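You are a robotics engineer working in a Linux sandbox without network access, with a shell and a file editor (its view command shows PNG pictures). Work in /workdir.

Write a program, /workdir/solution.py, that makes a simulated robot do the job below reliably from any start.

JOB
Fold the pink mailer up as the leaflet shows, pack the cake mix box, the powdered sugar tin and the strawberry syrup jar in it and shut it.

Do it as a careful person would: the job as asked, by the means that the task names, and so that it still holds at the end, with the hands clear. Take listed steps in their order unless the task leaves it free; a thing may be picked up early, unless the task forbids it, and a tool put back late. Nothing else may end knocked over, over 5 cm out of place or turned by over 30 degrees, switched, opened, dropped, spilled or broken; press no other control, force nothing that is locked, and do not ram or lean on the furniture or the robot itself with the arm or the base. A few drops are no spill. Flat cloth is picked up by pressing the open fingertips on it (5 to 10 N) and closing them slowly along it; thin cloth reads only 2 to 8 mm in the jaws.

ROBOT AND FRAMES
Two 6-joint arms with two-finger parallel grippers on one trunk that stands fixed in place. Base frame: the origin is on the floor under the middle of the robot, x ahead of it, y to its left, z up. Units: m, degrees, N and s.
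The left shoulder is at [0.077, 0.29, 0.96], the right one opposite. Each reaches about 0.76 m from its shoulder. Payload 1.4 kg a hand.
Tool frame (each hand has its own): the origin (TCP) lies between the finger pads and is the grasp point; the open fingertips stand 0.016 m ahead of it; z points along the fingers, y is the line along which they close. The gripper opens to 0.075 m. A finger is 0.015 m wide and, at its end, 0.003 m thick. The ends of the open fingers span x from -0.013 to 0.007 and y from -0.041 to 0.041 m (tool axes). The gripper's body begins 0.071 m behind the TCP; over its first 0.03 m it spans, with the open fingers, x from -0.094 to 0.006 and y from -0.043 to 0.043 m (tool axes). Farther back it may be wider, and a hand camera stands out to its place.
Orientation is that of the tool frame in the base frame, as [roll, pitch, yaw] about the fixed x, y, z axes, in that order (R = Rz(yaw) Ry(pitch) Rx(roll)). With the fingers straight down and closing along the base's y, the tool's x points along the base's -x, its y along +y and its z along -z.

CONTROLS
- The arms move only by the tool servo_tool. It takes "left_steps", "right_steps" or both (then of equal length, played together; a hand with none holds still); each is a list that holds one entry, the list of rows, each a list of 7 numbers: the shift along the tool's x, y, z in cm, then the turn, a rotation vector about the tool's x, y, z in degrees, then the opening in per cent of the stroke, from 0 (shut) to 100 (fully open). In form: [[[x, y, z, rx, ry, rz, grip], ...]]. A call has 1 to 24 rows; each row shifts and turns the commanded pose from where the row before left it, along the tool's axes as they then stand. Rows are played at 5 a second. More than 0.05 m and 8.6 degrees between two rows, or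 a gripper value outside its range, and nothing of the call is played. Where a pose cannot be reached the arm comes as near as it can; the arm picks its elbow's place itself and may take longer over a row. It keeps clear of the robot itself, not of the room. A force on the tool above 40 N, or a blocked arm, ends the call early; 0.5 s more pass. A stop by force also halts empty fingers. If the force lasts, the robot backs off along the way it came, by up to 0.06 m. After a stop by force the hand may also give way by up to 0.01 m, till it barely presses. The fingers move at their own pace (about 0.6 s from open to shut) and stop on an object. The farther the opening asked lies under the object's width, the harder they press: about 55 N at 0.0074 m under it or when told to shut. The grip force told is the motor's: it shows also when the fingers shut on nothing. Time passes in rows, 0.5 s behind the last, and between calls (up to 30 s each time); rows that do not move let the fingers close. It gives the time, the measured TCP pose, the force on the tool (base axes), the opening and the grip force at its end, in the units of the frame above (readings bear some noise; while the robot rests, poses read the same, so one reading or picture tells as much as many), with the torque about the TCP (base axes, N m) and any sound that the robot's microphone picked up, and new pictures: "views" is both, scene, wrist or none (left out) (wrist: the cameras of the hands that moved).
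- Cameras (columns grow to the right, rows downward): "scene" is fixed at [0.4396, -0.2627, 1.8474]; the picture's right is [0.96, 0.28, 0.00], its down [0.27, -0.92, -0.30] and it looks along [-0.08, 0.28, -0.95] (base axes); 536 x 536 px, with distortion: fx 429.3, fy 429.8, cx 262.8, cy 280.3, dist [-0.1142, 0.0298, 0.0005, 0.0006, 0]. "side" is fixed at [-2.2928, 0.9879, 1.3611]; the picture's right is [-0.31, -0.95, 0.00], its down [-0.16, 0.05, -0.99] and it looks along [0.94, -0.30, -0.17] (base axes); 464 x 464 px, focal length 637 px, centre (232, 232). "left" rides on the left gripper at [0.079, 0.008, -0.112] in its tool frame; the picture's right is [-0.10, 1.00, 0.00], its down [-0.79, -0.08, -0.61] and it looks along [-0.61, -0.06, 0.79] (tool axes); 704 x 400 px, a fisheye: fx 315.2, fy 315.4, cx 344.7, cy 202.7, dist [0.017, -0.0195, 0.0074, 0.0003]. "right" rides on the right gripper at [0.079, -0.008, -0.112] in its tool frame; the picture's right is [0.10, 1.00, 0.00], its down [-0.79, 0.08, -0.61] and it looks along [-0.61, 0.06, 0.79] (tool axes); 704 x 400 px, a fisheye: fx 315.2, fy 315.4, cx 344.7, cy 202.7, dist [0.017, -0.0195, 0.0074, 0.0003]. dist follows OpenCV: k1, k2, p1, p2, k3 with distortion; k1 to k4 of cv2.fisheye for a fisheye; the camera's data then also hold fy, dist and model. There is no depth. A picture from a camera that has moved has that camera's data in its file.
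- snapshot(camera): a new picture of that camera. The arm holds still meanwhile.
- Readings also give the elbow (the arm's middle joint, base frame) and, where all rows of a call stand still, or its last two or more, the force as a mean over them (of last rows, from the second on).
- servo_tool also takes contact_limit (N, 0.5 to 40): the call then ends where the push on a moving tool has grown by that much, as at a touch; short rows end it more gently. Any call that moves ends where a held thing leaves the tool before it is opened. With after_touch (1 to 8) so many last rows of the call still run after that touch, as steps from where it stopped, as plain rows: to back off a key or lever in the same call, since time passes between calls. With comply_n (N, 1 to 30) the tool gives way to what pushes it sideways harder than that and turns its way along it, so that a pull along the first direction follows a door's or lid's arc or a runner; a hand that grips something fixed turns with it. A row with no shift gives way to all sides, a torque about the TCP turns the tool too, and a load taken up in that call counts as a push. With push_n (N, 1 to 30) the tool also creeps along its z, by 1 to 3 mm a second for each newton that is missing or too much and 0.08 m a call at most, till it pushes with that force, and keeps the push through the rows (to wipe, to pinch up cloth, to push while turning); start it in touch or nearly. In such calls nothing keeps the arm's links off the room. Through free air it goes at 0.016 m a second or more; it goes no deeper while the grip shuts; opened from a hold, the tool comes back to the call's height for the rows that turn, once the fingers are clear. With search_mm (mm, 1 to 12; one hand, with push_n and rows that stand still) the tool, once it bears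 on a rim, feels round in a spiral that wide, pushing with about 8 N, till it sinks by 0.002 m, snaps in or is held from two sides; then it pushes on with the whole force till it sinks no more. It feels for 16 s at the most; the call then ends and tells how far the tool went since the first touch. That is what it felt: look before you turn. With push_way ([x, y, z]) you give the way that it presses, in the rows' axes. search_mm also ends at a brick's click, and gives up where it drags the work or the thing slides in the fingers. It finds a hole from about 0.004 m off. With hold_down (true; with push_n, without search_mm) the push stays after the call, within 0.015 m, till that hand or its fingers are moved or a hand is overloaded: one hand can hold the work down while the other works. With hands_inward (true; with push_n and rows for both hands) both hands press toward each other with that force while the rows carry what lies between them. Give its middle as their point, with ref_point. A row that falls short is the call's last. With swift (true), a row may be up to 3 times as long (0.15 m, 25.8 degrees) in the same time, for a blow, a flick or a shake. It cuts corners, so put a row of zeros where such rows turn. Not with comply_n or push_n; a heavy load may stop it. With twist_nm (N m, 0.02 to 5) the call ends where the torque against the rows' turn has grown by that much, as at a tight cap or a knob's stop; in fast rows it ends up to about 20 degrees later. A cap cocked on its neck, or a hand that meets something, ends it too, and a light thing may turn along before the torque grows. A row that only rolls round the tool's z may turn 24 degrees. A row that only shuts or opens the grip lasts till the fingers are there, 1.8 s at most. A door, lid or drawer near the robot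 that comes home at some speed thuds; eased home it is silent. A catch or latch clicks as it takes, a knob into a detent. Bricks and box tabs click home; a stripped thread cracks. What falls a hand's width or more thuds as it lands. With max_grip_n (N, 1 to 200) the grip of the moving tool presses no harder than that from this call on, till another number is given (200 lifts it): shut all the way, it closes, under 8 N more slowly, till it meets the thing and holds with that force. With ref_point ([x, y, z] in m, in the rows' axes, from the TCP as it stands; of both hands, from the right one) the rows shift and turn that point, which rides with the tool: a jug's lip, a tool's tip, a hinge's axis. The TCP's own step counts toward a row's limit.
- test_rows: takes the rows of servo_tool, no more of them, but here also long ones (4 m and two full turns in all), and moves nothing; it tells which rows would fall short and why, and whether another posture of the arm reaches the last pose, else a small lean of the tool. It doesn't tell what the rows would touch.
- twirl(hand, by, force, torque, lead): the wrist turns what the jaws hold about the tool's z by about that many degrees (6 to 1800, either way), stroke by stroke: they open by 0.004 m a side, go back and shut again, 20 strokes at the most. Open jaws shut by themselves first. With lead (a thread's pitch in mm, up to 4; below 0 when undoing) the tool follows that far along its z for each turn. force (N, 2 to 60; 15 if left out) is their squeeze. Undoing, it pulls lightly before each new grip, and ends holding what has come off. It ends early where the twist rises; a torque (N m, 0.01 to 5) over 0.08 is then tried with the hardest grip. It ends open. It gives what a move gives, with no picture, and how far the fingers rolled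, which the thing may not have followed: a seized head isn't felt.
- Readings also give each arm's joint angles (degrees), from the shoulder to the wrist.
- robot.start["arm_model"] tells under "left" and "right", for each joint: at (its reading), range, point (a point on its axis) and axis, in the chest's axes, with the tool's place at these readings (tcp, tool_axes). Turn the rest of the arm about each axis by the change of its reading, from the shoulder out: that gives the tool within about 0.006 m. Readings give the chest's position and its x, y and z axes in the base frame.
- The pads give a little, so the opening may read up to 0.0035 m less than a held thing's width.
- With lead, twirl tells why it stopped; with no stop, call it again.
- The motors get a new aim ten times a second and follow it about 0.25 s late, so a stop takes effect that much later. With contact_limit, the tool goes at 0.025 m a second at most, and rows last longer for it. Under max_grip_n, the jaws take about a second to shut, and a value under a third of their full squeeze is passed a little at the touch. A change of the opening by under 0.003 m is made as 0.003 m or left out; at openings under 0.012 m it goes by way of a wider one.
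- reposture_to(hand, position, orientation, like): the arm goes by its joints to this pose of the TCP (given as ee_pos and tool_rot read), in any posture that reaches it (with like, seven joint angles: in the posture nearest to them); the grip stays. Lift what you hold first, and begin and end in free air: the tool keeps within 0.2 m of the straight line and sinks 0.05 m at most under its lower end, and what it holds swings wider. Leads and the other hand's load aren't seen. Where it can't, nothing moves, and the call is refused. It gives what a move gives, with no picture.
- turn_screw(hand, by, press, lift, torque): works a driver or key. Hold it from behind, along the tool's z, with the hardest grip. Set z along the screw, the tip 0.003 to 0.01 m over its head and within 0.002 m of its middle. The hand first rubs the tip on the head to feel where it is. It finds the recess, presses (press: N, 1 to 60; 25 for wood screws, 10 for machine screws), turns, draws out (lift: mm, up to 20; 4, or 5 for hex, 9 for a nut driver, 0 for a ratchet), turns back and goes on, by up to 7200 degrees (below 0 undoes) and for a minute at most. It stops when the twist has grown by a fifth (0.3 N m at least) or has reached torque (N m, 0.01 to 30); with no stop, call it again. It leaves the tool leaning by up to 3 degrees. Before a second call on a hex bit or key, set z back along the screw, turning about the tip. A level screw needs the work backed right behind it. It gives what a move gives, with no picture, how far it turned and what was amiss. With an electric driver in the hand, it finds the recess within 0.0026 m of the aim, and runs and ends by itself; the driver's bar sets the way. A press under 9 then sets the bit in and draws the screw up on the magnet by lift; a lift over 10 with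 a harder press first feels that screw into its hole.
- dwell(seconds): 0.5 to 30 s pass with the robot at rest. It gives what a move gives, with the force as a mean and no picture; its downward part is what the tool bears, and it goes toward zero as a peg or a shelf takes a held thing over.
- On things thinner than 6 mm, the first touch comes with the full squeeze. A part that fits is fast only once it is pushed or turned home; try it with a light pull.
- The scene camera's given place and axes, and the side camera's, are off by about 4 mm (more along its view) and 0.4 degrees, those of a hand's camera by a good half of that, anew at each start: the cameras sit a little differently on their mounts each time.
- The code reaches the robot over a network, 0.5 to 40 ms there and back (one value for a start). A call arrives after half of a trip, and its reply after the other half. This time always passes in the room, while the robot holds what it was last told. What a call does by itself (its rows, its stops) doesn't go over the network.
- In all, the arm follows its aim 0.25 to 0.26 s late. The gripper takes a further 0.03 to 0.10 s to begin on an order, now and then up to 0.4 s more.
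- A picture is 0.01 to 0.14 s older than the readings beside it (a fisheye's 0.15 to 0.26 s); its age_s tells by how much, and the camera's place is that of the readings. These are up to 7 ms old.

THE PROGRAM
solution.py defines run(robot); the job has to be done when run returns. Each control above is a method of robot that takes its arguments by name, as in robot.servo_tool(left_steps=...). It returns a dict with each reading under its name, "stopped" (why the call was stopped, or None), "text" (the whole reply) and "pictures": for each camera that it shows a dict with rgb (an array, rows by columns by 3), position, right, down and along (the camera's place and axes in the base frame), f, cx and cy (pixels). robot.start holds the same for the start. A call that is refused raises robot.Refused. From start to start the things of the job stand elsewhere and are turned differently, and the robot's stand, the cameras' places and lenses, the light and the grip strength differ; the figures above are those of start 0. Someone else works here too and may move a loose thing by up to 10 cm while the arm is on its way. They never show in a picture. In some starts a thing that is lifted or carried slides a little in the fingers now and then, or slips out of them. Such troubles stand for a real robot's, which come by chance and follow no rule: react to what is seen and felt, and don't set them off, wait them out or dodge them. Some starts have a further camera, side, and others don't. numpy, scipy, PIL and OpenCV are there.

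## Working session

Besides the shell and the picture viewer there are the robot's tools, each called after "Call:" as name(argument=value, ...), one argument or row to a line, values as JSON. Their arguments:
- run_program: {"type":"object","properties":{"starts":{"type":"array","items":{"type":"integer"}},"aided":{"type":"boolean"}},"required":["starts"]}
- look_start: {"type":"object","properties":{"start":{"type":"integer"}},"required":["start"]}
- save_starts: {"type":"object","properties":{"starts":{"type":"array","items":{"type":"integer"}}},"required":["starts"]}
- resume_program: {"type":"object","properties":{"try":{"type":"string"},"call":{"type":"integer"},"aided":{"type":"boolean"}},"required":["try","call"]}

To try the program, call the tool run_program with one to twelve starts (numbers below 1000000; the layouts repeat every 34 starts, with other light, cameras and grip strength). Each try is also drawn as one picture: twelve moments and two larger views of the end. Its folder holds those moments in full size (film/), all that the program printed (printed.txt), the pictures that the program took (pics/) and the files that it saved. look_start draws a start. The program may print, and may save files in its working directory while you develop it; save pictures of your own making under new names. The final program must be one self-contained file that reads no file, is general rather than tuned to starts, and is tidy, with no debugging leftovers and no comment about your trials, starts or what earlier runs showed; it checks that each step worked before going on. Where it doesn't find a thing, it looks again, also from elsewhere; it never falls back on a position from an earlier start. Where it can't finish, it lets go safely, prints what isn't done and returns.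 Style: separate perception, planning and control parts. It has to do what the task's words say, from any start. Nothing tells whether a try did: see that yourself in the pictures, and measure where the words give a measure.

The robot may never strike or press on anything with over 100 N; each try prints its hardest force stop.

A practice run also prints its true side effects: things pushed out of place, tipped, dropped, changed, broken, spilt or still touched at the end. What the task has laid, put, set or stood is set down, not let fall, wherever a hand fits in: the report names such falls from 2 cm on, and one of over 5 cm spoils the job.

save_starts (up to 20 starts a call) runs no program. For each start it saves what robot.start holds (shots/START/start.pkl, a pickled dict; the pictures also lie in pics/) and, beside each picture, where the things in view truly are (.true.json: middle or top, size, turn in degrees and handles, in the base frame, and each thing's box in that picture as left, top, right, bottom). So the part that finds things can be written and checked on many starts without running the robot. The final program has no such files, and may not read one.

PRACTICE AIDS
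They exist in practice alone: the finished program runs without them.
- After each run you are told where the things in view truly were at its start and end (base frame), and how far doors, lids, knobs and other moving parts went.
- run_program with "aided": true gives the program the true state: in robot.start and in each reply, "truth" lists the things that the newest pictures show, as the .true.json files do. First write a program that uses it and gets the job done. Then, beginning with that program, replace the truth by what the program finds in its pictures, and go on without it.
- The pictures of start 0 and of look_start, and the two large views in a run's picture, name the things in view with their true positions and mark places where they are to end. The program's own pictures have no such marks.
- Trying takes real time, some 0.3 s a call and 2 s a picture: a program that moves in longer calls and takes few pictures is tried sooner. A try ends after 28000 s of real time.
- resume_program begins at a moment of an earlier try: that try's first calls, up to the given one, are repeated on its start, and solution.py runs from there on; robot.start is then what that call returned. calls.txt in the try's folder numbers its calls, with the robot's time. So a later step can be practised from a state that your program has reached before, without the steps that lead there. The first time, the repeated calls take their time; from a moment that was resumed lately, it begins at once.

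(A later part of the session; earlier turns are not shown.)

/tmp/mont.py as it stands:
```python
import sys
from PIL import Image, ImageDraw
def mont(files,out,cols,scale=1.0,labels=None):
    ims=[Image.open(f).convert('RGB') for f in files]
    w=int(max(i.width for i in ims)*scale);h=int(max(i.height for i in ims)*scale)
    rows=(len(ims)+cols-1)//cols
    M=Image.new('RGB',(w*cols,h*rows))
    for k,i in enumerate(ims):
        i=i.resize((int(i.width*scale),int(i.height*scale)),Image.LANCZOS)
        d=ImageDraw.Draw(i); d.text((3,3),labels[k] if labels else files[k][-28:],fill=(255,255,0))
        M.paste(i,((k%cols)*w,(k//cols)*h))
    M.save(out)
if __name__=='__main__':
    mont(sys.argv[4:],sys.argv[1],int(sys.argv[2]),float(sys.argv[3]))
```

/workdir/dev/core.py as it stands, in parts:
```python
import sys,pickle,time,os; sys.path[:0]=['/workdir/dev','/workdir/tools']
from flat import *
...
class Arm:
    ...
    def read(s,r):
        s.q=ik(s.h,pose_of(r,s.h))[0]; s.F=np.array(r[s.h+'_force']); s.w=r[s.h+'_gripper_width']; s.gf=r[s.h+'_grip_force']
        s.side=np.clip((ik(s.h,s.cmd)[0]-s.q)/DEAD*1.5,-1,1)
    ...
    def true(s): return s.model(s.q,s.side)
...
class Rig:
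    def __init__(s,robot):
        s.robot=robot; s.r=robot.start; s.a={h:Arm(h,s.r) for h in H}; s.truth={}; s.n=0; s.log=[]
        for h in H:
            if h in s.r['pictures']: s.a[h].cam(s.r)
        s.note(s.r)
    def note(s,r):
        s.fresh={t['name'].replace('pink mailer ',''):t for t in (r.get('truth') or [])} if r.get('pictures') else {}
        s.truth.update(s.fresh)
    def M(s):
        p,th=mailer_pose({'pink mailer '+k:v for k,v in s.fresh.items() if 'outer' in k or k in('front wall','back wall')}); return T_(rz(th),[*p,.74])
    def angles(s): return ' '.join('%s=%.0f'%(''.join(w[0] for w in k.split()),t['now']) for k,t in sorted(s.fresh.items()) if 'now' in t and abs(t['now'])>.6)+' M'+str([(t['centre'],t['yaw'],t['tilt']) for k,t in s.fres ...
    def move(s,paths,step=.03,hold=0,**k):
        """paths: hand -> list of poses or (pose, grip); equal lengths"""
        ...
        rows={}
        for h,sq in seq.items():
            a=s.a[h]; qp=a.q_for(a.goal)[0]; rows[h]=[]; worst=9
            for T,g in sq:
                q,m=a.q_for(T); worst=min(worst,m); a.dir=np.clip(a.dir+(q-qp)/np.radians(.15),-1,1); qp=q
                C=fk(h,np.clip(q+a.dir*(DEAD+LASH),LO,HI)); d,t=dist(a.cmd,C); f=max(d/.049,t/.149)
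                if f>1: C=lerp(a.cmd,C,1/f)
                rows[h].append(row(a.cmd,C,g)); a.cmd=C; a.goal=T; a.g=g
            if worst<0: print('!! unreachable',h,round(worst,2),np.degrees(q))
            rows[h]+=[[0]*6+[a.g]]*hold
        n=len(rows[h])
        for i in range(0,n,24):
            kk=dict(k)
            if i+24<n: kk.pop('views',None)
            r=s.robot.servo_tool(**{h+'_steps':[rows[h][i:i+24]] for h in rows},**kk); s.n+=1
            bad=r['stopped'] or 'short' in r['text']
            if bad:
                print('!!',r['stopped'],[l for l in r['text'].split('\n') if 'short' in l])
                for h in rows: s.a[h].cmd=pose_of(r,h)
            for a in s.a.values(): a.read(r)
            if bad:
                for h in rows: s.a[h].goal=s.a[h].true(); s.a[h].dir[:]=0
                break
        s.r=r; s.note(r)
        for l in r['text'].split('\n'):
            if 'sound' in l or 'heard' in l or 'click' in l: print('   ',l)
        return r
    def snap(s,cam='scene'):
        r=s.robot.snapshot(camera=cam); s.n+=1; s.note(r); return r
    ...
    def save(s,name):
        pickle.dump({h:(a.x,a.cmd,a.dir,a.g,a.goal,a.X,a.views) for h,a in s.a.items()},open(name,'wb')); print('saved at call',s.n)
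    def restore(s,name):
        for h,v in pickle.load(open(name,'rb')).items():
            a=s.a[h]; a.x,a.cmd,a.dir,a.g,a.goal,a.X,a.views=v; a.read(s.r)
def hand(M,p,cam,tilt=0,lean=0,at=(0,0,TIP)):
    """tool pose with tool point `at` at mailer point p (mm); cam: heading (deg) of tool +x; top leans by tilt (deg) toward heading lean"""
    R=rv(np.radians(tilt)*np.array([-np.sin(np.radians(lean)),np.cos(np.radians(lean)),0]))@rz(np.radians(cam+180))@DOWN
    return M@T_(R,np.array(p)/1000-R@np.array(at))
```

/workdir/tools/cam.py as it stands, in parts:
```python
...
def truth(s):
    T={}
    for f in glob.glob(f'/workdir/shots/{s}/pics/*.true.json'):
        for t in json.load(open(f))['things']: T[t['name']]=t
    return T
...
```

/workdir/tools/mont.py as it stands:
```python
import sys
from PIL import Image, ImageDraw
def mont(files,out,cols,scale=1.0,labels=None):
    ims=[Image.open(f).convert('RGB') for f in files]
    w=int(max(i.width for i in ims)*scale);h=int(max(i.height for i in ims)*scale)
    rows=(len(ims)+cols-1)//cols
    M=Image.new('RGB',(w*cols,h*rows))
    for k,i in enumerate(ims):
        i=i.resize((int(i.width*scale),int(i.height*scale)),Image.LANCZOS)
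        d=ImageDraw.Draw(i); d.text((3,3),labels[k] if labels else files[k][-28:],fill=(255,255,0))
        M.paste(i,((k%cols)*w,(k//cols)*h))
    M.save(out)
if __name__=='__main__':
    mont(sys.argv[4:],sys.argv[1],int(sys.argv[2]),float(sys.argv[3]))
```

Call:
resume_program(
  try="005_start29",
  call=7,
  aided=true,
)

```text
start 29: the program ran to its end; ended at 62 s after 35 calls; force stops 0; side effects: kit box is still touched; picture: runs/006_start29/film.png
truly, at the start (base frame, m): pink mailer middle [0.373, -0.021, 0.741], turned -95.0 degrees; cake mix box middle [0.547, -0.507, 0.766], turned -116.0 degrees; pink mailer inside top [0.377, -0.021, 0.743], turned -95.0 degrees; powdered sugar tin middle [0.475, -0.45, 0.766], turned -131.0 degrees; strawberry syrup jar middle [0.388, -0.436, 0.773], turned -119.0 degrees; pink mailer front wall middle [0.271, -0.012, 0.741], turned to 0.0 degrees (shut 90.0, open 0.0); pink mailer right front ear middle [0.261, -0.147, 0.741], turned to -0.0 degrees (shut 90.0, open 0.0); pink mailer right outer wall middle [0.361, -0.166, 0.741], turned to 0.0 degrees (shut 90.0, open 0.0); pink mailer left front ear middle [0.283, 0.122, 0.741], turned to -0.0 degrees (shut 90.0, open 0.0); pink mailer right wall top middle [0.358, -0.205, 0.741], turned to 0.0 degrees (shut 90.0, open 0.0); pink mailer left outer wall middle [0.385, 0.123, 0.741], turned to 0.0 degrees (shut 90.0, open 0.0); pink mailer back wall middle [0.476, -0.03, 0.741], turned to -0.0 degrees (shut 90.0, open 0.0); pink mailer right inner wall middle [0.355, -0.244, 0.741], turned to 0.0 degrees (shut 90.0, open 0.0); pink mailer right back ear middle [0.463, -0.164, 0.741], turned to 0.0 degrees (shut 90.0, open 0.0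); pink mailer left wall top middle [0.389, 0.163, 0.741], turned to 0.0 degrees (shut 90.0, open 0.0); pink mailer left back ear middle [0.486, 0.105, 0.741], turned to 0.0 degrees (shut 90.0, open 0.0)
truly, at the end (base frame, m): pink mailer middle [0.356, -0.007, 0.742], turned -95.0 degrees; cake mix box middle [0.547, -0.507, 0.766], turned -116.0 degrees; pink mailer inside top [0.36, -0.008, 0.743], turned -95.0 degrees; powdered sugar tin middle [0.475, -0.45, 0.766], turned -131.0 degrees; strawberry syrup jar middle [0.388, -0.436, 0.773], turned -119.0 degrees; pink mailer back wall middle [0.459, -0.017, 0.741], turned to 0.0 degrees (shut 90.0, open 0.0); pink mailer front wall middle [0.254, 0.002, 0.742], turned to -0.0 degrees (shut 90.0, open 0.0); pink mailer right front ear middle [0.242, -0.132, 0.742], turned to 0.0 degrees (shut 90.0, open 0.0); pink mailer right outer wall middle [0.343, -0.152, 0.742], turned to 0.0 degrees (shut 90.0, open 0.0); pink mailer left back ear middle [0.47, 0.118, 0.742], turned to 0.0 degrees (shut 90.0, open 0.0); pink mailer left outer wall middle [0.37, 0.137, 0.742], turned to 0.0 degrees (shut 90.0, open 0.0); pink mailer right wall top middle [0.339, -0.191, 0.742], turned to -0.0 degrees (shut 90.0, open 0.0); pink mailer lid middle [0.56, -0.026, 0.741], turned to -0.0 degrees (shut 90.0, open 0.0); pink mailer right back ear middle [0.445, -0.151, 0.742], turned to 0.0 degrees (shut 90.0, open 0.0); pink mailer left wall top middle [0.373, 0.177, 0.742], turned to 0.0 degrees (shut 90.0, open 0.0); pink mailer right inner wall middle [0.335, -0.23, 0.742], turned to 0.0 degrees (shut 90.0, open 0.0)
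truly, parts that move: pink mailer front wall turns from 90 (shut) to 0 (open) degrees: 0 at the start, 0 to 0 on the way, -0 at the end; pink mailer right front ear turns from 90 (shut) to 0 (open) degrees: -0 at the start, -0 to -0 on the way, 0 at the end; pink mailer right outer wall turns from 90 (shut) to 0 (open) degrees: 0 at the start, 0 to 0 on the way, 0 at the end; pink mailer left front ear turns from 90 (shut) to 0 (open) degrees: -0 at the start, -0 to -0 on the way, 0 at the end; pink mailer right wall top turns from 90 (shut) to 0 (open) degrees: 0 at the start, 0 to 0 on the way, -0 at the end; pink mailer left outer wall turns from 90 (shut) to 0 (open) degrees: 0 at the start, 0 to 0 on the way, 0 at the end; pink mailer back wall turns from 90 (shut) to 0 (open) degrees: -0 at the start, -0 to -0 on the way, 0 at the end; pink mailer right inner wall turns from 90 (shut) to 0 (open) degrees: 0 at the start, 0 to 0 on the way, 0 at the end
t hand out of reach, approached as far as the arm can: row 1 (row 1: the arm would meet the other arm; short by 0.006 m and 2.0 degrees)']
23 a3 R [  31.7 -125.3    5.2] [-0.5  0.1 -0.3]  M[]
!! None ['right hand out of reach, approached as far as the arm can: row 1 (row 1: the arm would meet the other arm; short by 0.006 m and 2.0 degrees)']
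24 a6 R [  31.6 -125.1    5.3] [ 0.6 -0.   0.3]  M[]
!! None ['right hand out of reach, approached as far as the arm can: row 1 (row 1: the arm would meet the other arm; short by 0.006 m and 2.0 degrees)']
25 a10 R [  31.5 -125.1    5.3] [ 0.8 -0.   0.2]  M[]
!! None ['right hand out of reach, approached as far as the arm can: row 1 (row 1: the arm would meet the other arm; short by 0.006 m and 2.0 degrees)']
26 a20 R [  31.5 -125.1    5.4] [ 0.  -0.1 -0.8]  M[]
!! None ['right hand out of reach, approached as far as the arm can: row 1 (row 1: the arm would meet the other arm; short by 0.014 m and 8.0 degrees)']
!! None ['right hand out of reach, approached as far as the arm can: row 1 (row 1: the arm would meet the other arm; short by 0.024 m and 3.0 degrees)']
!! None ['right hand out of reach, approached as far as the arm can: row 1 (row 1: the arm would meet the other arm; short by 0.006 m and 2.0 degrees)']
29 down 8 35 R [  31.3 -124.8    5.3] [ 1.4 -1.1 -1. ]  M[]
30 push R [  31.8 -109.7    4.5] [ 1.4 -5.1  0.8]  M[]
!! None ['right hand out of reach, approached as far as the arm can: row 1 (row 1: the arm would meet the other arm; short by 0.016 m and 1.0 degrees)']
31 a3 R [  32.4 -108.1    4.1] [ 2.2 -5.1 -0.4]  M[([0.356, -0.007, 0.742], -95.0, 0)]
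!! None ['right hand out of reach, approached as far as the arm can: row 1 (row 1: the arm would meet the other arm; short by 0.01 m and 2.0 degrees)']
32 a6 R [  32.5 -108.     4.1] [ 1.5 -5.2  0.1]  M[([0.356, -0.007, 0.742], -95.0, 0)]
!! None ['right hand out of reach, approached as far as the arm can: row 1 (row 1: the arm would meet the other arm; short by 0.012 m and 2.0 degrees)']
33 a10 R [  32.4 -107.9    4. ] [ 1.3 -5.1  0.1]  M[([0.356, -0.007, 0.742], -95.0, 0)]
!! None ['right hand out of reach, approached as far as the arm can: row 1 (row 1: the arm would meet the other arm; short by 0.013 m and 1.0 degrees)']
34 a20 R [  32.3 -107.8    4. ] [ 2.3 -5.4  0. ]  M[([0.356, -0.007, 0.742], -95.0, 0)]
!! None ['right hand out of reach, approached as far as the arm can: row 1 (row 1: the arm would meet the other arm; short by 0.016 m and 1.0 degrees)']
```

```bash
cd /workdir; head -12 runs/006_start29/printed.txt | cut -c1-260; ls runs/006_start29/film; python3 tools/mont.py v/m1.png 2 1.3 $(ls runs/006_start29/pics/*scene.png | sed -n '2p;4p')
```

```text
!! unreachable left -0.51 [-40.8  76.9 -60.6  91.2 -14.2 147. ]
!! None ['left hand out of reach, approached as far as the arm can: row 18 (row 18: the arm would meet the other arm; short by 0.024 m and 5.0 degrees)']
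!! unreachable left -0.51 [-40.8  78.5 -58.2  87.2 -14.2 147. ]
!! None ['left hand out of reach, approached as far as the arm can: row 10 (row 10: the arm would meet the other arm; short by 0.005 m and 1.0 degrees)']
5 down 20 20 R [  33.5 -145.8    4.7] [-0.8 -2.8  6. ]  M[]
6 push R [  32.  -139.1    4.1] [ 0.7 -4.4  5.1]  M[]
7 a3 R [  28.9 -128.8    5.8] [ 0.1  0.4 -2.5]  M[([0.358, -0.009, 0.742], -95.0, 0)]
8 a6 R [  28.8 -128.1    6.1] [-0.4 -0.8 -1.7]  M[([0.358, -0.009, 0.742], -95.0, 0)]
9 a10 R [  28.3 -126.3    8.8] [-0.3 -0.9 -1.1]  M[([0.357, -0.008, 0.742], -95.0, 0)]
10 a20 R [  28.1 -126.     9.1] [-0.2 -0.3 -1.4]  M[([0.357, -0.008, 0.742], -95.0, 0)]
!! None ['right hand out of reach, approached as far as the arm can: row 2 (row 2: the arm would meet the other arm; short by 0.002 m and 5.0 degrees)']
!! None ['right hand out of reach, approached as far as the arm can: row 1 (row 1: the arm would meet the other arm; short by 0.005 m and 2.0 degrees)']
00_0s.png
01_12s.png
02_18s.png
03_29s.png
04_36s.png
05_39s.png
06_44s.png
07_47s.png
08_54s.png
09_60s.png
10_61s.png
11_62s.png
```

View /workdir/runs/006_start29/film.png

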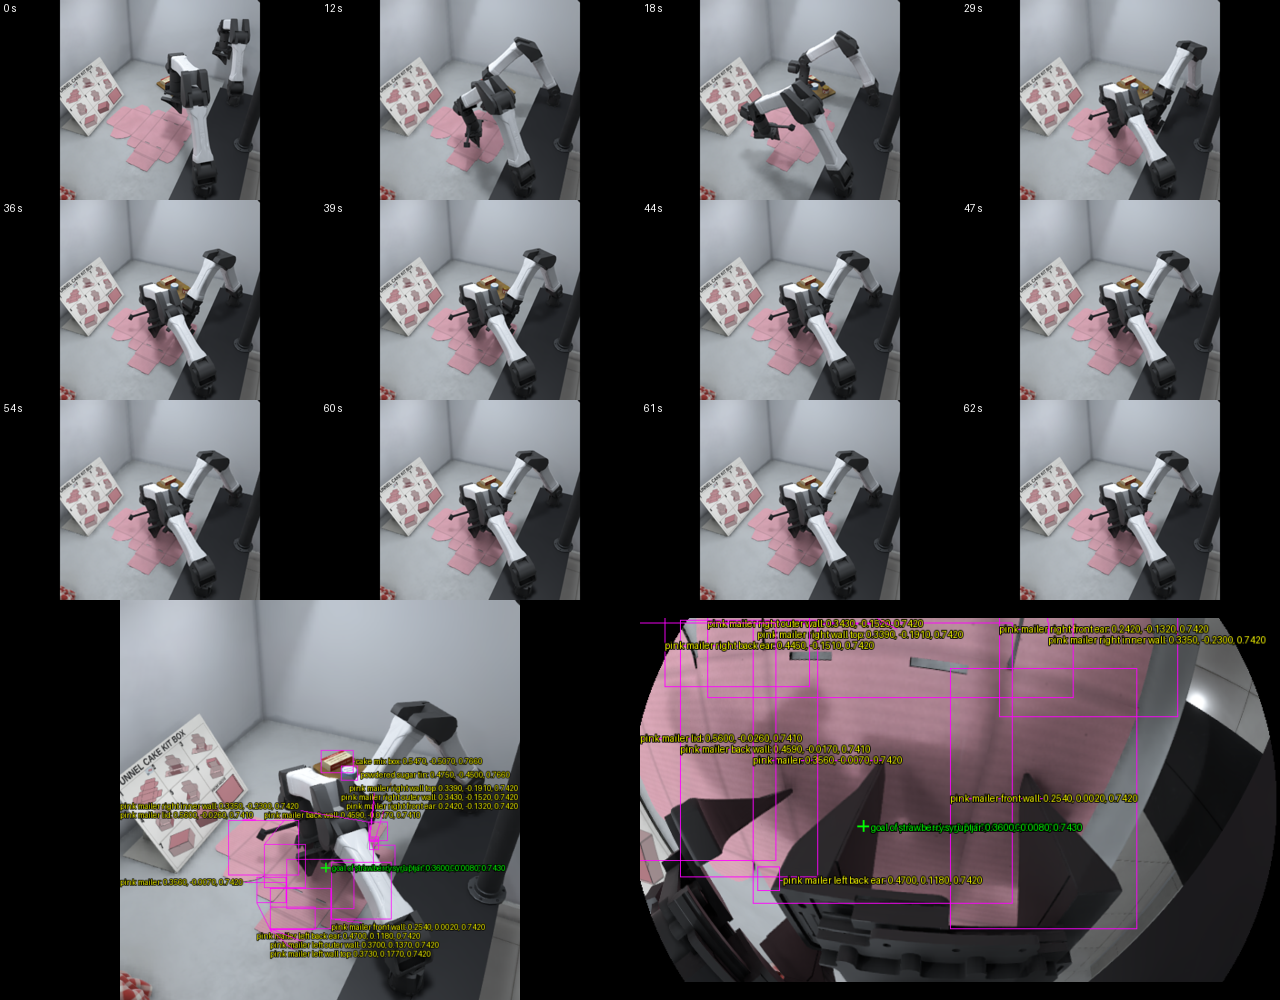

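```bash
cd /workdir; cat > solution.py <<'E'
import sys; sys.path.insert(0,'/workdir/dev')
from core import *
def run(robot):
    g=Rig(robot); g.restore('/workdir/dev/s29a.pkl'); g.snap(); M=g.M(); L,R=g.a['left'],g.a['right']
    fo=(0,-.0375,TIP)
    def rep(tag):
        print(g.n,tag,'R',ap(inv(M)@R.true(),fo)*1000,R.F@M[:3,:3],g.angles())
    lh=lambda z:hand(M,(-95,-100,z),180,10,180)
    g.move({'right':hand(M,(180,-100,50),-90,20,0,fo)})
    g.move({'left':[(lh(60),0),lh(10)]}); g.move({'left':lh(-15)},step=.01)
    for tilt,push in ((20,15),(8,15),(35,15),(8,30),(20,30)):
        rh=lambda x,z:hand(M,(x,-98,z),-90,tilt,0,fo)
        g.move({'right':[rh(174,30),rh(172,8)]}); g.move({'right':rh(171,2)},step=.003,hold=1); rep('down %d %d'%(tilt,push))
        g.move({'right':rh(167-push,2)},step=.005,hold=1); rep('push')
        for a in (4,8,14,25):
            r=62-push
            g.move({'right':rh(105+r*np.cos(np.radians(a)),2+62*np.sin(np.radians(a)))},step=.002,views='both'); rep('a%d'%a)
        if g.truth['right front ear']['now']>10: break
        g.move({'right':rh(174,30)})
E
```

```text
(no output)
```

Call:
resume_program(
  try="005_start29",
  call=7,
  aided=true,
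)

```text
start 29: the program ran to its end; ended at 72 s after 35 calls; force stops 0; side effects: kit box front is still touched; kit box right front ear is still touched; picture: runs/007_start29/film.png
truly, at the start (base frame, m): pink mailer middle [0.373, -0.021, 0.741], turned -95.0 degrees; cake mix box middle [0.547, -0.507, 0.766], turned -116.0 degrees; pink mailer inside top [0.377, -0.021, 0.743], turned -95.0 degrees; powdered sugar tin middle [0.475, -0.45, 0.766], turned -131.0 degrees; strawberry syrup jar middle [0.388, -0.436, 0.773], turned -119.0 degrees; pink mailer front wall middle [0.271, -0.012, 0.741], turned to 0.0 degrees (shut 90.0, open 0.0); pink mailer right front ear middle [0.261, -0.147, 0.741], turned to -0.0 degrees (shut 90.0, open 0.0); pink mailer right outer wall middle [0.361, -0.166, 0.741], turned to 0.0 degrees (shut 90.0, open 0.0); pink mailer left front ear middle [0.283, 0.122, 0.741], turned to -0.0 degrees (shut 90.0, open 0.0); pink mailer right wall top middle [0.358, -0.205, 0.741], turned to 0.0 degrees (shut 90.0, open 0.0); pink mailer left outer wall middle [0.385, 0.123, 0.741], turned to 0.0 degrees (shut 90.0, open 0.0); pink mailer back wall middle [0.476, -0.03, 0.741], turned to -0.0 degrees (shut 90.0, open 0.0); pink mailer right inner wall middle [0.355, -0.244, 0.741], turned to 0.0 degrees (shut 90.0, open 0.0); pink mailer right back ear middle [0.463, -0.164, 0.741], turned to 0.0 degrees (shut 90.0, open 0.0); pink mailer left wall top middle [0.389, 0.163, 0.741], turned to 0.0 degrees (shut 90.0, open 0.0); pink mailer left back ear middle [0.486, 0.105, 0.741], turned to 0.0 degrees (shut 90.0, open 0.0)
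truly, at the end (base frame, m): pink mailer middle [0.373, -0.021, 0.742], turned -95.0 degrees; cake mix box middle [0.547, -0.507, 0.766], turned -116.0 degrees; pink mailer inside top [0.377, -0.022, 0.743], turned -95.0 degrees; powdered sugar tin middle [0.475, -0.45, 0.766], turned -131.0 degrees; strawberry syrup jar middle [0.388, -0.436, 0.773], turned -119.0 degrees; pink mailer right front ear middle [0.259, -0.144, 0.754], turned to 25.1 degrees (shut 90.0, open 0.0); pink mailer left front ear middle [0.284, 0.122, 0.742], turned to 0.3 degrees (shut 90.0, open 0.0); pink mailer front wall middle [0.27, -0.012, 0.742], turned to -0.0 degrees (shut 90.0, open 0.0); pink mailer right outer wall middle [0.359, -0.166, 0.742], turned to -0.0 degrees (shut 90.0, open 0.0); pink mailer left outer wall middle [0.386, 0.123, 0.742], turned to 0.3 degrees (shut 90.0, open 0.0); pink mailer right wall top middle [0.356, -0.206, 0.742], turned to 0.0 degrees (shut 90.0, open 0.0); pink mailer left wall top middle [0.389, 0.163, 0.742], turned to -0.0 degrees (shut 90.0, open 0.0); pink mailer right inner wall middle [0.352, -0.245, 0.742], turned to 0.0 degrees (shut 90.0, open 0.0); pink mailer left inner wall middle [0.393, 0.202, 0.742], turned to -0.0 degrees (shut 90.0, open 0.0); pink mailer right back ear middle [0.462, -0.165, 0.742], turned to -0.0 degrees (shut 90.0, open 0.0); pink mailer left back ear middle [0.486, 0.104, 0.742], turned to 0.3 degrees (shut 90.0, open 0.0)
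truly, parts that move: pink mailer front wall turns from 90 (shut) to 0 (open) degrees: 0 at the start, 0 to 0 on the way, -0 at the end; pink mailer right front ear turns from 90 (shut) to 0 (open) degrees: -0 at the start, -0 to 25.1 on the way, 25.1 at the end; pink mailer right outer wall turns from 90 (shut) to 0 (open) degrees: 0 at the start, 0 to 0 on the way, -0 at the end; pink mailer left front ear turns from 90 (shut) to 0 (open) degrees: -0 at the start, -0 to 0.3 on the way, 0.3 at the end; pink mailer right wall top turns from 90 (shut) to 0 (open) degrees: 0 at the start, 0 to 0 on the way, 0 at the end; pink mailer left outer wall turns from 90 (shut) to 0 (open) degrees: 0 at the start, 0 to 0.3 on the way, 0.3 at the end; pink mailer back wall turns from 90 (shut) to 0 (open) degrees: -0 at the start, -0 to -0 on the way, -0 at the end; pink mailer right inner wall turns from 90 (shut) to 0 (open) degrees: 0 at the start, 0 to 0 on the way, 0 at the end
6 down 20 15 R [ 172.4 -100.3    0.7] [1.9 1.5 4.7]  M[]
7 push R [165.3 -99.9   0.4] [ 4.7 -0.4  5.1]  M[]
8 a4 R [ 165.1 -100.1    1.7] [ 2.7  0.7 -1.3] rfe=2 M[([0.373, -0.021, 0.742], -95.0, 0)]
9 a8 R [ 165.  -100.4    7.1] [ 3.5  0.6 -1.9] rfe=7 M[([0.373, -0.021, 0.742], -95.0, 0)]
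10 a14 R [159.9 -95.5  15. ] [ 1.   0.6 -0.9]  M[([0.373, -0.021, 0.742], -95.0, 0)]
11 a25 R [154.8 -95.3  25. ] [-0.2 -0.  -0.9]  M[([0.373, -0.021, 0.742], -95.0, 0)]
14 down 8 15 R [ 175.9 -104.5    0.2] [ 0.5 -0.7  5.6]  M[]
15 push R [ 165.3 -102.2    0.3] [ 3.4 -0.3  0.6]  M[]
16 a4 R [ 165.3 -102.6    3.6] [ 2.4  0.2 -1.1] rfe=4 M[([0.373, -0.021, 0.742], -95.0, 0)]
17 a8 R [ 165.1 -102.9    8.4] [ 1.6  0.2 -2.3] rfe=8 M[([0.373, -0.021, 0.742], -95.0, 0)]
18 a14 R [ 164.  -102.7   14.5] [ 1.8 -0.  -1.3] rfe=13 M[([0.373, -0.021, 0.742], -95.0, 0)]
19 a25 R [154.  -93.9  26.4] [-0.  -0.6 -1.5]  M[([0.373, -0.021, 0.742], -95.0, 0)]
22 down 35 15 R [ 174.5 -102.6    1.4] [4.  1.1 8.8]  M[]
23 push R [ 173.4 -103.2    1. ] [14.2 -0.7 18.2]  M[]
24 a4 R [ 165.2 -102.4    0.8] [ 4.   0.4 -1.3]  M[([0.373, -0.021, 0.742], -95.0, 0)]
25 a8 R [ 160.9 -100.8    6.7] [ 0.8  0.5 -0.8]  M[([0.373, -0.021, 0.742], -95.0, 0)]
26 a14 R [157.1 -95.2  12. ] [ 0.1  0.5 -1.3]  M[([0.373, -0.021, 0.742], -95.0, 0)]
27 a25 R [154.8 -94.2  24.7] [ 1.1 -1.1  0.1]  M[([0.373, -0.021, 0.742], -95.0, 0)]
30 down 8 30 R [172.6 -99.2   1.5] [1.  0.4 0.8]  M[]
31 push R [164.6 -99.9   0.4] [6.3 0.3 0.5]  M[]
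32 a4 R [ 164.5 -101.1    4.1] [ 4.7  0.6 -1. ] rfe=5 M[([0.373, -0.021, 0.742], -95.0, 0)]
33 a8 R [ 164.2 -101.5    7.8] [ 5.8  1.7 -2.2] rfe=8 M[([0.373, -0.021, 0.742], -95.0, 0)]
34 a14 R [ 163.1 -101.7   14. ] [ 4.   0.  -1.6] rfe=14 M[([0.373, -0.021, 0.742], -95.0, 0)]
35 a25 R [ 159.5 -101.5   25.8] [ 3.5  1.1 -1. ] rfe=25 M[([0.373, -0.021, 0.742], -95.0, 0)]
```

```bash
cd /workdir; mkdir -p states; python3 - <<'E'
s=open('dev/core.py').read()
s=s.replace("""        s.note(s.r)
    def note""","""        s.note(s.r)
        if s.r['t']>0 and os.path.exists(s.key()): s.restore(s.key()); s.snap()
    def key(s): return '/workdir/states/%.1f_%.4f_%.4f.pkl'%(s.r['t'],s.r['left_ee_pos'][0],s.r['right_ee_pos'][1])
    def note""")
s=s.replace("        s.r=r; s.note(r)\n","        s.r=r; s.note(r); s.save(s.key())\n")
s=s.replace("; print('saved at call',s.n)","")
s=s.replace("if worst<0: print('!! unreachable',h,round(worst,2),np.degrees(q))","if worst<-.03: raise Exception(('unreachable',h,round(worst,2),np.degrees(q)))")
s=s.replace("print('!!',r['stopped'],[l for l in r['text'].split('\\n') if 'short' in l])","print('!!',r['t'],r['stopped'],[l[-75:] for l in r['text'].split('\\n') if 'short' in l])")
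open('dev/core.py','w').write(s)
E
cat > solution.py <<'E'
import sys; sys.path.insert(0,'/workdir/dev')
from core import *
def run(robot):
    g=Rig(robot); g.restore('/workdir/dev/s29a.pkl'); g.snap(); M=g.M(); L,R=g.a['left'],g.a['right']
    fo=(0,-.0375,TIP)
    def rep(tag):
        print(g.r['t'],tag,'R',ap(inv(M)@R.true(),fo)*1000,R.F@M[:3,:3],g.angles()[:-42])
    lh=lambda z:hand(M,(-95,-100,z),180,10,180)
    g.move({'right':hand(M,(180,-100,50),-90,20,0,fo)})
    g.move({'left':[(lh(60),0),lh(10)]}); g.move({'left':lh(-15)},step=.01)
    rh=lambda x,z,t=5:hand(M,(x,-98,z),-90,t,0,fo)
    pol=lambda r,a,t=5:rh(105+r*np.cos(np.radians(a)),1.5+r*np.sin(np.radians(a)),t)
    g.move({'right':[rh(174,30),rh(172,8)]}); g.move({'right':rh(171,2)},step=.003,hold=1); rep('down')
    g.move({'right':rh(137,2)},step=.005,hold=1); rep('push')
    def lift(a):
        c,s=np.cos(np.radians(a)),np.sin(np.radians(a)); return rh(105+(62-28)*c,1.5+(62-10)*s+(10*s if a<20 else 4*s))
    for a in (12,25,40,55,70):
        g.move({'right':[lift(a-8),lift(a-4),lift(a)]},step=.004,views='both'); rep('a%d'%a)
    g.move({'right':pol(85,60)},step=.005,views='both'); rep('free')
    robot.dwell(seconds=5); g.snap(); rep('wait')
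E
```

```text
(no output)
```

Call:
resume_program(
  try="005_start29",
  call=7,
  aided=true,
)

```text
start 29: the program ran to its end; ended at 49 s after 15 calls; force stops 0; side effects: kit box front is still touched; picture: runs/008_start29/film.png
truly, at the start (base frame, m): pink mailer middle [0.373, -0.021, 0.741], turned -95.0 degrees; cake mix box middle [0.547, -0.507, 0.766], turned -116.0 degrees; pink mailer inside top [0.377, -0.021, 0.743], turned -95.0 degrees; powdered sugar tin middle [0.475, -0.45, 0.766], turned -131.0 degrees; strawberry syrup jar middle [0.388, -0.436, 0.773], turned -119.0 degrees; pink mailer front wall middle [0.271, -0.012, 0.741], turned to 0.0 degrees (shut 90.0, open 0.0); pink mailer right front ear middle [0.261, -0.147, 0.741], turned to -0.0 degrees (shut 90.0, open 0.0); pink mailer right outer wall middle [0.361, -0.166, 0.741], turned to 0.0 degrees (shut 90.0, open 0.0); pink mailer left front ear middle [0.283, 0.122, 0.741], turned to -0.0 degrees (shut 90.0, open 0.0); pink mailer right wall top middle [0.358, -0.205, 0.741], turned to 0.0 degrees (shut 90.0, open 0.0); pink mailer left outer wall middle [0.385, 0.123, 0.741], turned to 0.0 degrees (shut 90.0, open 0.0); pink mailer back wall middle [0.476, -0.03, 0.741], turned to -0.0 degrees (shut 90.0, open 0.0); pink mailer right inner wall middle [0.355, -0.244, 0.741], turned to 0.0 degrees (shut 90.0, open 0.0); pink mailer right back ear middle [0.463, -0.164, 0.741], turned to 0.0 degrees (shut 90.0, open 0.0); pink mailer left wall top middle [0.389, 0.163, 0.741], turned to 0.0 degrees (shut 90.0, open 0.0); pink mailer left back ear middle [0.486, 0.105, 0.741], turned to 0.0 degrees (shut 90.0, open 0.0)
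truly, at the end (base frame, m): pink mailer middle [0.373, -0.021, 0.742], turned -95.0 degrees; cake mix box middle [0.547, -0.507, 0.766], turned -116.0 degrees; pink mailer inside top [0.377, -0.022, 0.743], turned -95.0 degrees; powdered sugar tin middle [0.475, -0.45, 0.766], turned -131.0 degrees; strawberry syrup jar middle [0.388, -0.436, 0.773], turned -119.0 degrees; pink mailer left front ear middle [0.283, 0.122, 0.742], turned to 0.0 degrees (shut 90.0, open 0.0); pink mailer right front ear middle [0.26, -0.147, 0.744], turned to 5.1 degrees (shut 90.0, open 0.0); pink mailer front wall middle [0.271, -0.012, 0.742], turned to -0.0 degrees (shut 90.0, open 0.0); pink mailer left outer wall middle [0.386, 0.123, 0.742], turned to 0.0 degrees (shut 90.0, open 0.0); pink mailer left wall top middle [0.389, 0.163, 0.742], turned to -0.0 degrees (shut 90.0, open 0.0); pink mailer right outer wall middle [0.36, -0.166, 0.742], turned to -0.0 degrees (shut 90.0, open 0.0); pink mailer right wall top middle [0.357, -0.205, 0.742], turned to -0.0 degrees (shut 90.0, open 0.0); pink mailer left inner wall middle [0.392, 0.202, 0.742], turned to -0.0 degrees (shut 90.0, open 0.0); pink mailer right inner wall middle [0.354, -0.245, 0.742], turned to -0.0 degrees (shut 90.0, open 0.0); pink mailer left back ear middle [0.486, 0.105, 0.742], turned to 0.0 degrees (shut 90.0, open 0.0); pink mailer right back ear middle [0.463, -0.165, 0.742], turned to -0.0 degrees (shut 90.0, open 0.0)
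truly, parts that move: pink mailer front wall turns from 90 (shut) to 0 (open) degrees: 0 at the start, 0 to 0 on the way, -0 at the end; pink mailer right front ear turns from 90 (shut) to 0 (open) degrees: -0 at the start, -0 to 21.3 on the way, 5.1 at the end; pink mailer right outer wall turns from 90 (shut) to 0 (open) degrees: 0 at the start, 0 to 0 on the way, -0 at the end; pink mailer left front ear turns from 90 (shut) to 0 (open) degrees: -0 at the start, -0 to -0 on the way, 0 at the end; pink mailer right wall top turns from 90 (shut) to 0 (open) degrees: 0 at the start, 0 to 0 on the way, -0 at the end; pink mailer left outer wall turns from 90 (shut) to 0 (open) degrees: 0 at the start, 0 to 0 on the way, 0 at the end; pink mailer back wall turns from 90 (shut) to 0 (open) degrees: -0 at the start, -0 to -0 on the way, -0 at the end; pink mailer right inner wall turns from 90 (shut) to 0 (open) degrees: 0 at the start, 0 to 0 on the way, -0 at the end
32.3 down R [172.4 -99.2   0.7] [0.7 1.  1. ] 
34.4 push R [164.6 -98.9   3.4] [5.4 1.  3.4] 
36.2 a12 R [164.  -99.4  12.5] [ 2.6 -0.7 -2.1] rf
37.5 a25 R [160.6 -99.7  23. ] [ 4.6  1.5 -1.2] rf
38.9 a40 R [139.8 -94.7  36.4] [ 0.6  0.1 -0.5] r
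40.3 a55 R [132.4 -94.8  44.3] [-0.4 -0.3 -1. ] r
41.6 a70 R [123.1 -95.6  52.5] [ 0.2  0.4 -0.8] r
43.8 free R [148.6 -97.7  74.2] [-1.2  1.8 -0.3] r
43.8 wait R [148.6 -97.7  74.2] [-1.2  1.8 -0.3] r
```

```bash
cd /workdir; tail -4 runs/008_start29/calls.txt; sed -i "s/for k,t in sorted(s.fresh.items()) if 'now' in t and abs(t\['now'\])>.6)+' M'+str(.*/for k,t in sorted(s.fresh.items()) if 'now' in t and abs(t['now'])>.6)+''.join(' M%s %d t%d'%(t['centre'],t['yaw'],t['tilt']) for k,t in s.fresh.items() if k=='pink mailer')/" dev/core.py
cat > solution.py <<'E'
import sys; sys.path.insert(0,'/workdir/dev')
from core import *
def run(robot):
    g=Rig(robot); M=g.M(); L,R=g.a['left'],g.a['right']
    fo=(0,0,TIP)
    def rep(tag):
        print(g.r['t'],tag,'R',ap(inv(M)@R.true(),fo)*1000,R.F@M[:3,:3],g.angles().split('M')[0])
    rh=lambda x,z,t=5:hand(M,(x,-98,z),-90,t,0,fo)
    pol=lambda r,a,t=5:rh(105+r*np.cos(np.radians(a)),1.5+r*np.sin(np.radians(a)),t)
    g.move({'right':[(rh(185,40,35),0),rh(178,8,35)]}); g.move({'right':rh(175,3,35)},step=.003,hold=1); rep('down')
    g.move({'right':rh(150,3,35)},step=.005,views='both'); rep('under')
    g.move({'right':rh(145,20,35)},step=.005,views='both'); rep('up')
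    g.move({'right':rh(165,6,35)},step=.01,views='both'); rep('back')
    for a,t in ((60,30),(90,5),(110,0),(130,0),(150,0)):
        g.move({'right':[pol(40,b,max(t,35-b/3)) for b in np.arange(max(20,a-50),a+1,10)]},step=.01,hold=1,views='both'); rep('at%d'%a)
        g.move({'right':[pol(40,b,max(t,35-b/3)) for b in np.arange(a,max(a-65,5),-10)]},step=.01,views='both'); rep('   rel')
    g.move({'right':pol(85,60)},step=.02,views='both'); rep('free')
    robot.dwell(seconds=20); g.snap('right'); rep('wait')
E
```

```text
19 41.6 s servo_tool
20 43.8 s servo_tool
21 49.4 s dwell
22 49.4 s snapshot
```

Call:
resume_program(
  try="008_start29",
  call=20,
  aided=true,
)

```text
start 29: the program ran to its end; ended at 97 s after 18 calls; force stops 0; side effects: kit box front is still touched; picture: runs/009_start29/film.png
truly, at the start (base frame, m): pink mailer middle [0.373, -0.021, 0.741], turned -95.0 degrees; cake mix box middle [0.547, -0.507, 0.766], turned -116.0 degrees; pink mailer inside top [0.377, -0.021, 0.743], turned -95.0 degrees; powdered sugar tin middle [0.475, -0.45, 0.766], turned -131.0 degrees; strawberry syrup jar middle [0.388, -0.436, 0.773], turned -119.0 degrees; pink mailer front wall middle [0.271, -0.012, 0.741], turned to 0.0 degrees (shut 90.0, open 0.0); pink mailer right front ear middle [0.261, -0.147, 0.741], turned to -0.0 degrees (shut 90.0, open 0.0); pink mailer right outer wall middle [0.361, -0.166, 0.741], turned to 0.0 degrees (shut 90.0, open 0.0); pink mailer left front ear middle [0.283, 0.122, 0.741], turned to -0.0 degrees (shut 90.0, open 0.0); pink mailer right wall top middle [0.358, -0.205, 0.741], turned to 0.0 degrees (shut 90.0, open 0.0); pink mailer left outer wall middle [0.385, 0.123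, 0.741], turned to 0.0 degrees (shut 90.0, open 0.0); pink mailer back wall middle [0.476, -0.03, 0.741], turned to -0.0 degrees (shut 90.0, open 0.0); pink mailer right inner wall middle [0.355, -0.244, 0.741], turned to 0.0 degrees (shut 90.0, open 0.0); pink mailer right back ear middle [0.463, -0.164, 0.741], turned to 0.0 degrees (shut 90.0, open 0.0); pink mailer left wall top middle [0.389, 0.163, 0.741], turned to 0.0 degrees (shut 90.0, open 0.0); pink mailer left back ear middle [0.486, 0.105, 0.741], turned to 0.0 degrees (shut 90.0, open 0.0)
truly, at the end (base frame, m): pink mailer middle [0.373, -0.021, 0.742], turned -95.0 degrees; cake mix box middle [0.547, -0.507, 0.766], turned -116.0 degrees; pink mailer inside top [0.377, -0.022, 0.743], turned -95.0 degrees; powdered sugar tin middle [0.475, -0.45, 0.766], turned -131.0 degrees; strawberry syrup jar middle [0.388, -0.436, 0.773], turned -119.0 degrees; pink mailer left front ear middle [0.283, 0.122, 0.742], turned to 0.0 degrees (shut 90.0, open 0.0); pink mailer right front ear middle [0.26, -0.147, 0.744], turned to 5.1 degrees (shut 90.0, open 0.0); pink mailer front wall middle [0.271, -0.012, 0.742], turned to -0.0 degrees (shut 90.0, open 0.0); pink mailer left outer wall middle [0.386, 0.123, 0.742], turned to 0.0 degrees (shut 90.0, open 0.0); pink mailer right outer wall middle [0.36, -0.166, 0.742], turned to -0.0 degrees (shut 90.0, open 0.0); pink mailer left wall top middle [0.389, 0.163, 0.742], turned to -0.0 degrees (shut 90.0, open 0.0); pink mailer right wall top middle [0.357, -0.205, 0.742], turned to -0.0 degrees (shut 90.0, open 0.0); pink mailer right inner wall middle [0.353, -0.245, 0.742], turned to -0.0 degrees (shut 90.0, open 0.0); pink mailer left inner wall middle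 [0.393, 0.202, 0.742], turned to -0.0 degrees (shut 90.0, open 0.0); pink mailer left back ear middle [0.486, 0.104, 0.742], turned to 0.0 degrees (shut 90.0, open 0.0); pink mailer right back ear middle [0.463, -0.165, 0.742], turned to -0.0 degrees (shut 90.0, open 0.0)
truly, parts that move: pink mailer front wall turns from 90 (shut) to 0 (open) degrees: 0 at the start, 0 to 0 on the way, -0 at the end; pink mailer right front ear turns from 90 (shut) to 0 (open) degrees: -0 at the start, -0 to 21.3 on the way, 5.1 at the end; pink mailer right outer wall turns from 90 (shut) to 0 (open) degrees: 0 at the start, 0 to 0 on the way, -0 at the end; pink mailer left front ear turns from 90 (shut) to 0 (open) degrees: -0 at the start, -0 to -0 on the way, 0 at the end; pink mailer right wall top turns from 90 (shut) to 0 (open) degrees: 0 at the start, 0 to 0 on the way, -0 at the end; pink mailer left outer wall turns from 90 (shut) to 0 (open) degrees: 0 at the start, 0 to 0 on the way, 0 at the end; pink mailer back wall turns from 90 (shut) to 0 (open) degrees: -0 at the start, -0 to -0 on the way, -0 at the end; pink mailer right inner wall turns from 90 (shut) to 0 (open) degrees: 0 at the start, 0 to 0 on the way, -0 at the end
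!! 45.6 None ["w 6: the arm would meet the robot's body; short by 0.004 m and 0.0 degrees)"]
!! 46.4 None ["w 1: the arm would meet the robot's body; short by 0.009 m and 1.0 degrees)"]
46.4 down R [ 185.1 -109.    30.5] [0.4 0.1 0.8] 
!! 47.1 None ["w 1: the arm would meet the robot's body; short by 0.011 m and 2.0 degrees)"]
47.1 under R [ 185.1 -109.1   30.5] [ 1.1  0.6 -0.4] rfe=5 
!! 47.9 None ["w 1: the arm would meet the robot's body; short by 0.011 m and 1.0 degrees)"]
47.9 up R [ 185.1 -109.2   30.5] [0.1 0.  1.1] rfe=5 
!! 48.7 None ["w 1: the arm would meet the robot's body; short by 0.016 m and 1.0 degrees)"]
48.7 back R [ 185.  -109.3   30.5] [ 1.  -1.   1.6] rfe=5 
!! 49.4 None ["w 1: the arm would meet the robot's body; short by 0.013 m and 2.0 degrees)"]
49.4 at60 R [ 185.  -109.4   30.4] [0.5 0.6 0.4] rfe=5 
!! 52.0 None [" 10: the arm would meet the robot's body; short by 0.006 m and 0.0 degrees)"]
52.0    rel R [ 131.1 -106.9   26. ] [-0.8 -0.2  1.1] rfe=5 
55.6 at90 R [ 110.2 -100.2   36.9] [ 0.6 -1.5  1.1] rfe=5 
58.8    rel R [ 146.9 -104.2   15.6] [-0.4 -0.6  0.7] rfe=5 
62.2 at110 R [  95.7 -100.6   34.9] [ 1.4 -0.7  0.3] rfe=5 
65.2    rel R [ 133.4 -101.3   27.2] [-1.   1.  -0.3] rfe=5 
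68.2 at130 R [  83.7 -100.1   27.3] [ 1.2 -0.2  0.9] rfe=5 
70.8    rel R [ 125.9 -101.2   33.5] [-1.3  1.3  0.1] rfe=5 
73.4 at150 R [  76.3 -100.    15.6] [ 1.8 -1.   1. ] rfe=5 
75.5    rel R [ 111.9 -100.4   36.1] [-1.4  0.4 -1. ] rfe=5 
76.7 free R [150.8 -95.4  71.9] [-0.6  0.9 -0.6] rfe=5 
76.7 wait R [150.8 -95.4  71.9] [-0.6  0.9 -0.6] rfe=5
```

```bash
cd /workdir; cat > solution.py <<'E'
import sys; sys.path.insert(0,'/workdir/dev')
from core import *
def run(robot):
    g=Rig(robot); M=g.M(); L,R=g.a['left'],g.a['right']
    fo=(0,-.0375,TIP)
    def rep(tag):
        print(g.r['t'],tag,'R',ap(inv(M)@R.true(),fo)*1000,R.F@M[:3,:3],g.angles().split('M')[0])
    rh=lambda x,z,t=20:hand(M,(x,-98,z),-90,t,0,fo)
    pol=lambda r,a,t=20:rh(105+r*np.cos(np.radians(a)),1.5+r*np.sin(np.radians(a)),t)
    g.move({'right':[rh(180,40),rh(175,8)]}); g.move({'right':rh(173,3)},step=.003,hold=1); rep('down')
    g.move({'right':rh(155,2)},step=.005,views='both'); rep('under')
    g.move({'right':rh(150,20)},step=.005,views='both'); rep('up')
    g.move({'right':rh(165,6)},step=.01,views='both'); rep('back')
    for a in (60,90,110,130,150):
        g.move({'right':[pol(45,b) for b in np.arange(max(20,a-50),a+1,10)]},step=.01,hold=1,views='both'); rep('at%d'%a)
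        g.move({'right':[pol(45,b) for b in np.arange(a,max(a-65,5),-10)]},step=.01,views='both'); rep('   rel')
    g.move({'right':pol(85,60)},step=.02,views='both'); rep('free')
    robot.dwell(seconds=20); g.snap('right'); rep('wait')
E
```

```text
(no output)
```

Call:
resume_program(
  try="008_start29",
  call=20,
  aided=true,
)

```text
start 29: the program ran to its end; ended at 94 s after 18 calls; force stops 0; side effects: kit box front is still touched; picture: runs/010_start29/film.png
truly, at the start (base frame, m): pink mailer middle [0.373, -0.021, 0.741], turned -95.0 degrees; cake mix box middle [0.547, -0.507, 0.766], turned -116.0 degrees; pink mailer inside top [0.377, -0.021, 0.743], turned -95.0 degrees; powdered sugar tin middle [0.475, -0.45, 0.766], turned -131.0 degrees; strawberry syrup jar middle [0.388, -0.436, 0.773], turned -119.0 degrees; pink mailer front wall middle [0.271, -0.012, 0.741], turned to 0.0 degrees (shut 90.0, open 0.0); pink mailer right front ear middle [0.261, -0.147, 0.741], turned to -0.0 degrees (shut 90.0, open 0.0); pink mailer right outer wall middle [0.361, -0.166, 0.741], turned to 0.0 degrees (shut 90.0, open 0.0); pink mailer left front ear middle [0.283, 0.122, 0.741], turned to -0.0 degrees (shut 90.0, open 0.0); pink mailer right wall top middle [0.358, -0.205, 0.741], turned to 0.0 degrees (shut 90.0, open 0.0); pink mailer left outer wall middle [0.385, 0.123, 0.741], turned to 0.0 degrees (shut 90.0, open 0.0); pink mailer back wall middle [0.476, -0.03, 0.741], turned to -0.0 degrees (shut 90.0, open 0.0); pink mailer right inner wall middle [0.355, -0.244, 0.741], turned to 0.0 degrees (shut 90.0, open 0.0); pink mailer right back ear middle [0.463, -0.164, 0.741], turned to 0.0 degrees (shut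 90.0, open 0.0); pink mailer left wall top middle [0.389, 0.163, 0.741], turned to 0.0 degrees (shut 90.0, open 0.0); pink mailer left back ear middle [0.486, 0.105, 0.741], turned to 0.0 degrees (shut 90.0, open 0.0)
truly, at the end (base frame, m): pink mailer middle [0.373, -0.021, 0.742], turned -95.0 degrees; cake mix box middle [0.547, -0.507, 0.766], turned -116.0 degrees; pink mailer inside top [0.377, -0.022, 0.743], turned -95.0 degrees; powdered sugar tin middle [0.475, -0.45, 0.766], turned -131.0 degrees; strawberry syrup jar middle [0.388, -0.436, 0.773], turned -119.0 degrees; pink mailer left front ear middle [0.283, 0.122, 0.742], turned to 0.0 degrees (shut 90.0, open 0.0); pink mailer front wall middle [0.271, -0.012, 0.742], turned to -0.0 degrees (shut 90.0, open 0.0); pink mailer right front ear middle [0.26, -0.147, 0.745], turned to 6.0 degrees (shut 90.0, open 0.0); pink mailer left outer wall middle [0.386, 0.123, 0.742], turned to 0.0 degrees (shut 90.0, open 0.0); pink mailer left wall top middle [0.389, 0.163, 0.742], turned to -0.0 degrees (shut 90.0, open 0.0); pink mailer right outer wall middle [0.36, -0.166, 0.742], turned to -0.0 degrees (shut 90.0, open 0.0); pink mailer left inner wall middle [0.393, 0.202, 0.742], turned to -0.0 degrees (shut 90.0, open 0.0); pink mailer right wall top middle [0.357, -0.205, 0.742], turned to -0.0 degrees (shut 90.0, open 0.0); pink mailer right inner wall middle [0.353, -0.245, 0.742], turned to -0.0 degrees (shut 90.0, open 0.0); pink mailer left back ear middle [0.486, 0.104, 0.742], turned to 0.0 degrees (shut 90.0, open 0.0); pink mailer back wall middle [0.476, -0.03, 0.742], turned to -0.0 degrees (shut 90.0, open 0.0)
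truly, parts that move: pink mailer front wall turns from 90 (shut) to 0 (open) degrees: 0 at the start, 0 to 0 on the way, -0 at the end; pink mailer right front ear turns from 90 (shut) to 0 (open) degrees: -0 at the start, -0 to 20 on the way, 6 at the end; pink mailer right outer wall turns from 90 (shut) to 0 (open) degrees: 0 at the start, 0 to 0 on the way, -0 at the end; pink mailer left front ear turns from 90 (shut) to 0 (open) degrees: -0 at the start, -0 to -0 on the way, 0 at the end; pink mailer right wall top turns from 90 (shut) to 0 (open) degrees: 0 at the start, 0 to 0 on the way, -0 at the end; pink mailer left outer wall turns from 90 (shut) to 0 (open) degrees: 0 at the start, 0 to 0 on the way, 0 at the end; pink mailer back wall turns from 90 (shut) to 0 (open) degrees: -0 at the start, -0 to -0 on the way, -0 at the end; pink mailer right inner wall turns from 90 (shut) to 0 (open) degrees: 0 at the start, 0 to 0 on the way, -0 at the end
46.6 down R [ 178.3 -107.2    5.1] [0.6 0.3 0.9] 
47.9 under R [ 171.  -103.9    2.2] [3.4 0.1 1.3] rfe=3 
49.3 up R [ 168.2 -103.8   20.2] [ 2.8  0.  -0.7] rfe=20 
50.5 back R [ 170.7 -107.7    9.5] [0.1 0.1 1.9] rfe=6 
52.6 at60 R [ 130.8 -103.1   43.9] [ 0.4  0.9 -1.7] rfe=6 
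54.4    rel R [ 154.1 -110.9   12. ] [ 0.1 -0.4  0.2] rfe=6 
56.8 at90 R [ 109.6 -105.6   49.6] [ 1.6 -1.2  0.6] rfe=6 
58.8    rel R [ 149.5 -106.9   26.3] [-0.4  0.2  1.1] rfe=6 
61.1 at110 R [  93.9 -105.5   47.6] [ 1.2 -1.   1.1] rfe=6 
63.1    rel R [ 137.2 -107.    40.7] [-0.3 -1.2  1. ] rfe=6 
65.5 at130 R [  80.9 -104.6   39.4] [ 1.  -1.4  1.1] rfe=6 
67.5    rel R [ 123.9 -102.8   49.4] [-1.7  1.3 -1. ] rfe=6 
69.9 at150 R [  71.6 -105.5   27.5] [ 0.6 -0.4  1.1] rfe=6 
71.9    rel R [ 109.4 -103.3   51.2] [-1.1  0.7  0.4] rfe=6 
73.0 free R [151.6 -97.9  81.9] [-0.7  0.9 -0.3] rfe=6 
73.0 wait R [151.6 -97.9  81.9] [-0.7  0.9 -0.3] rfe=6
```

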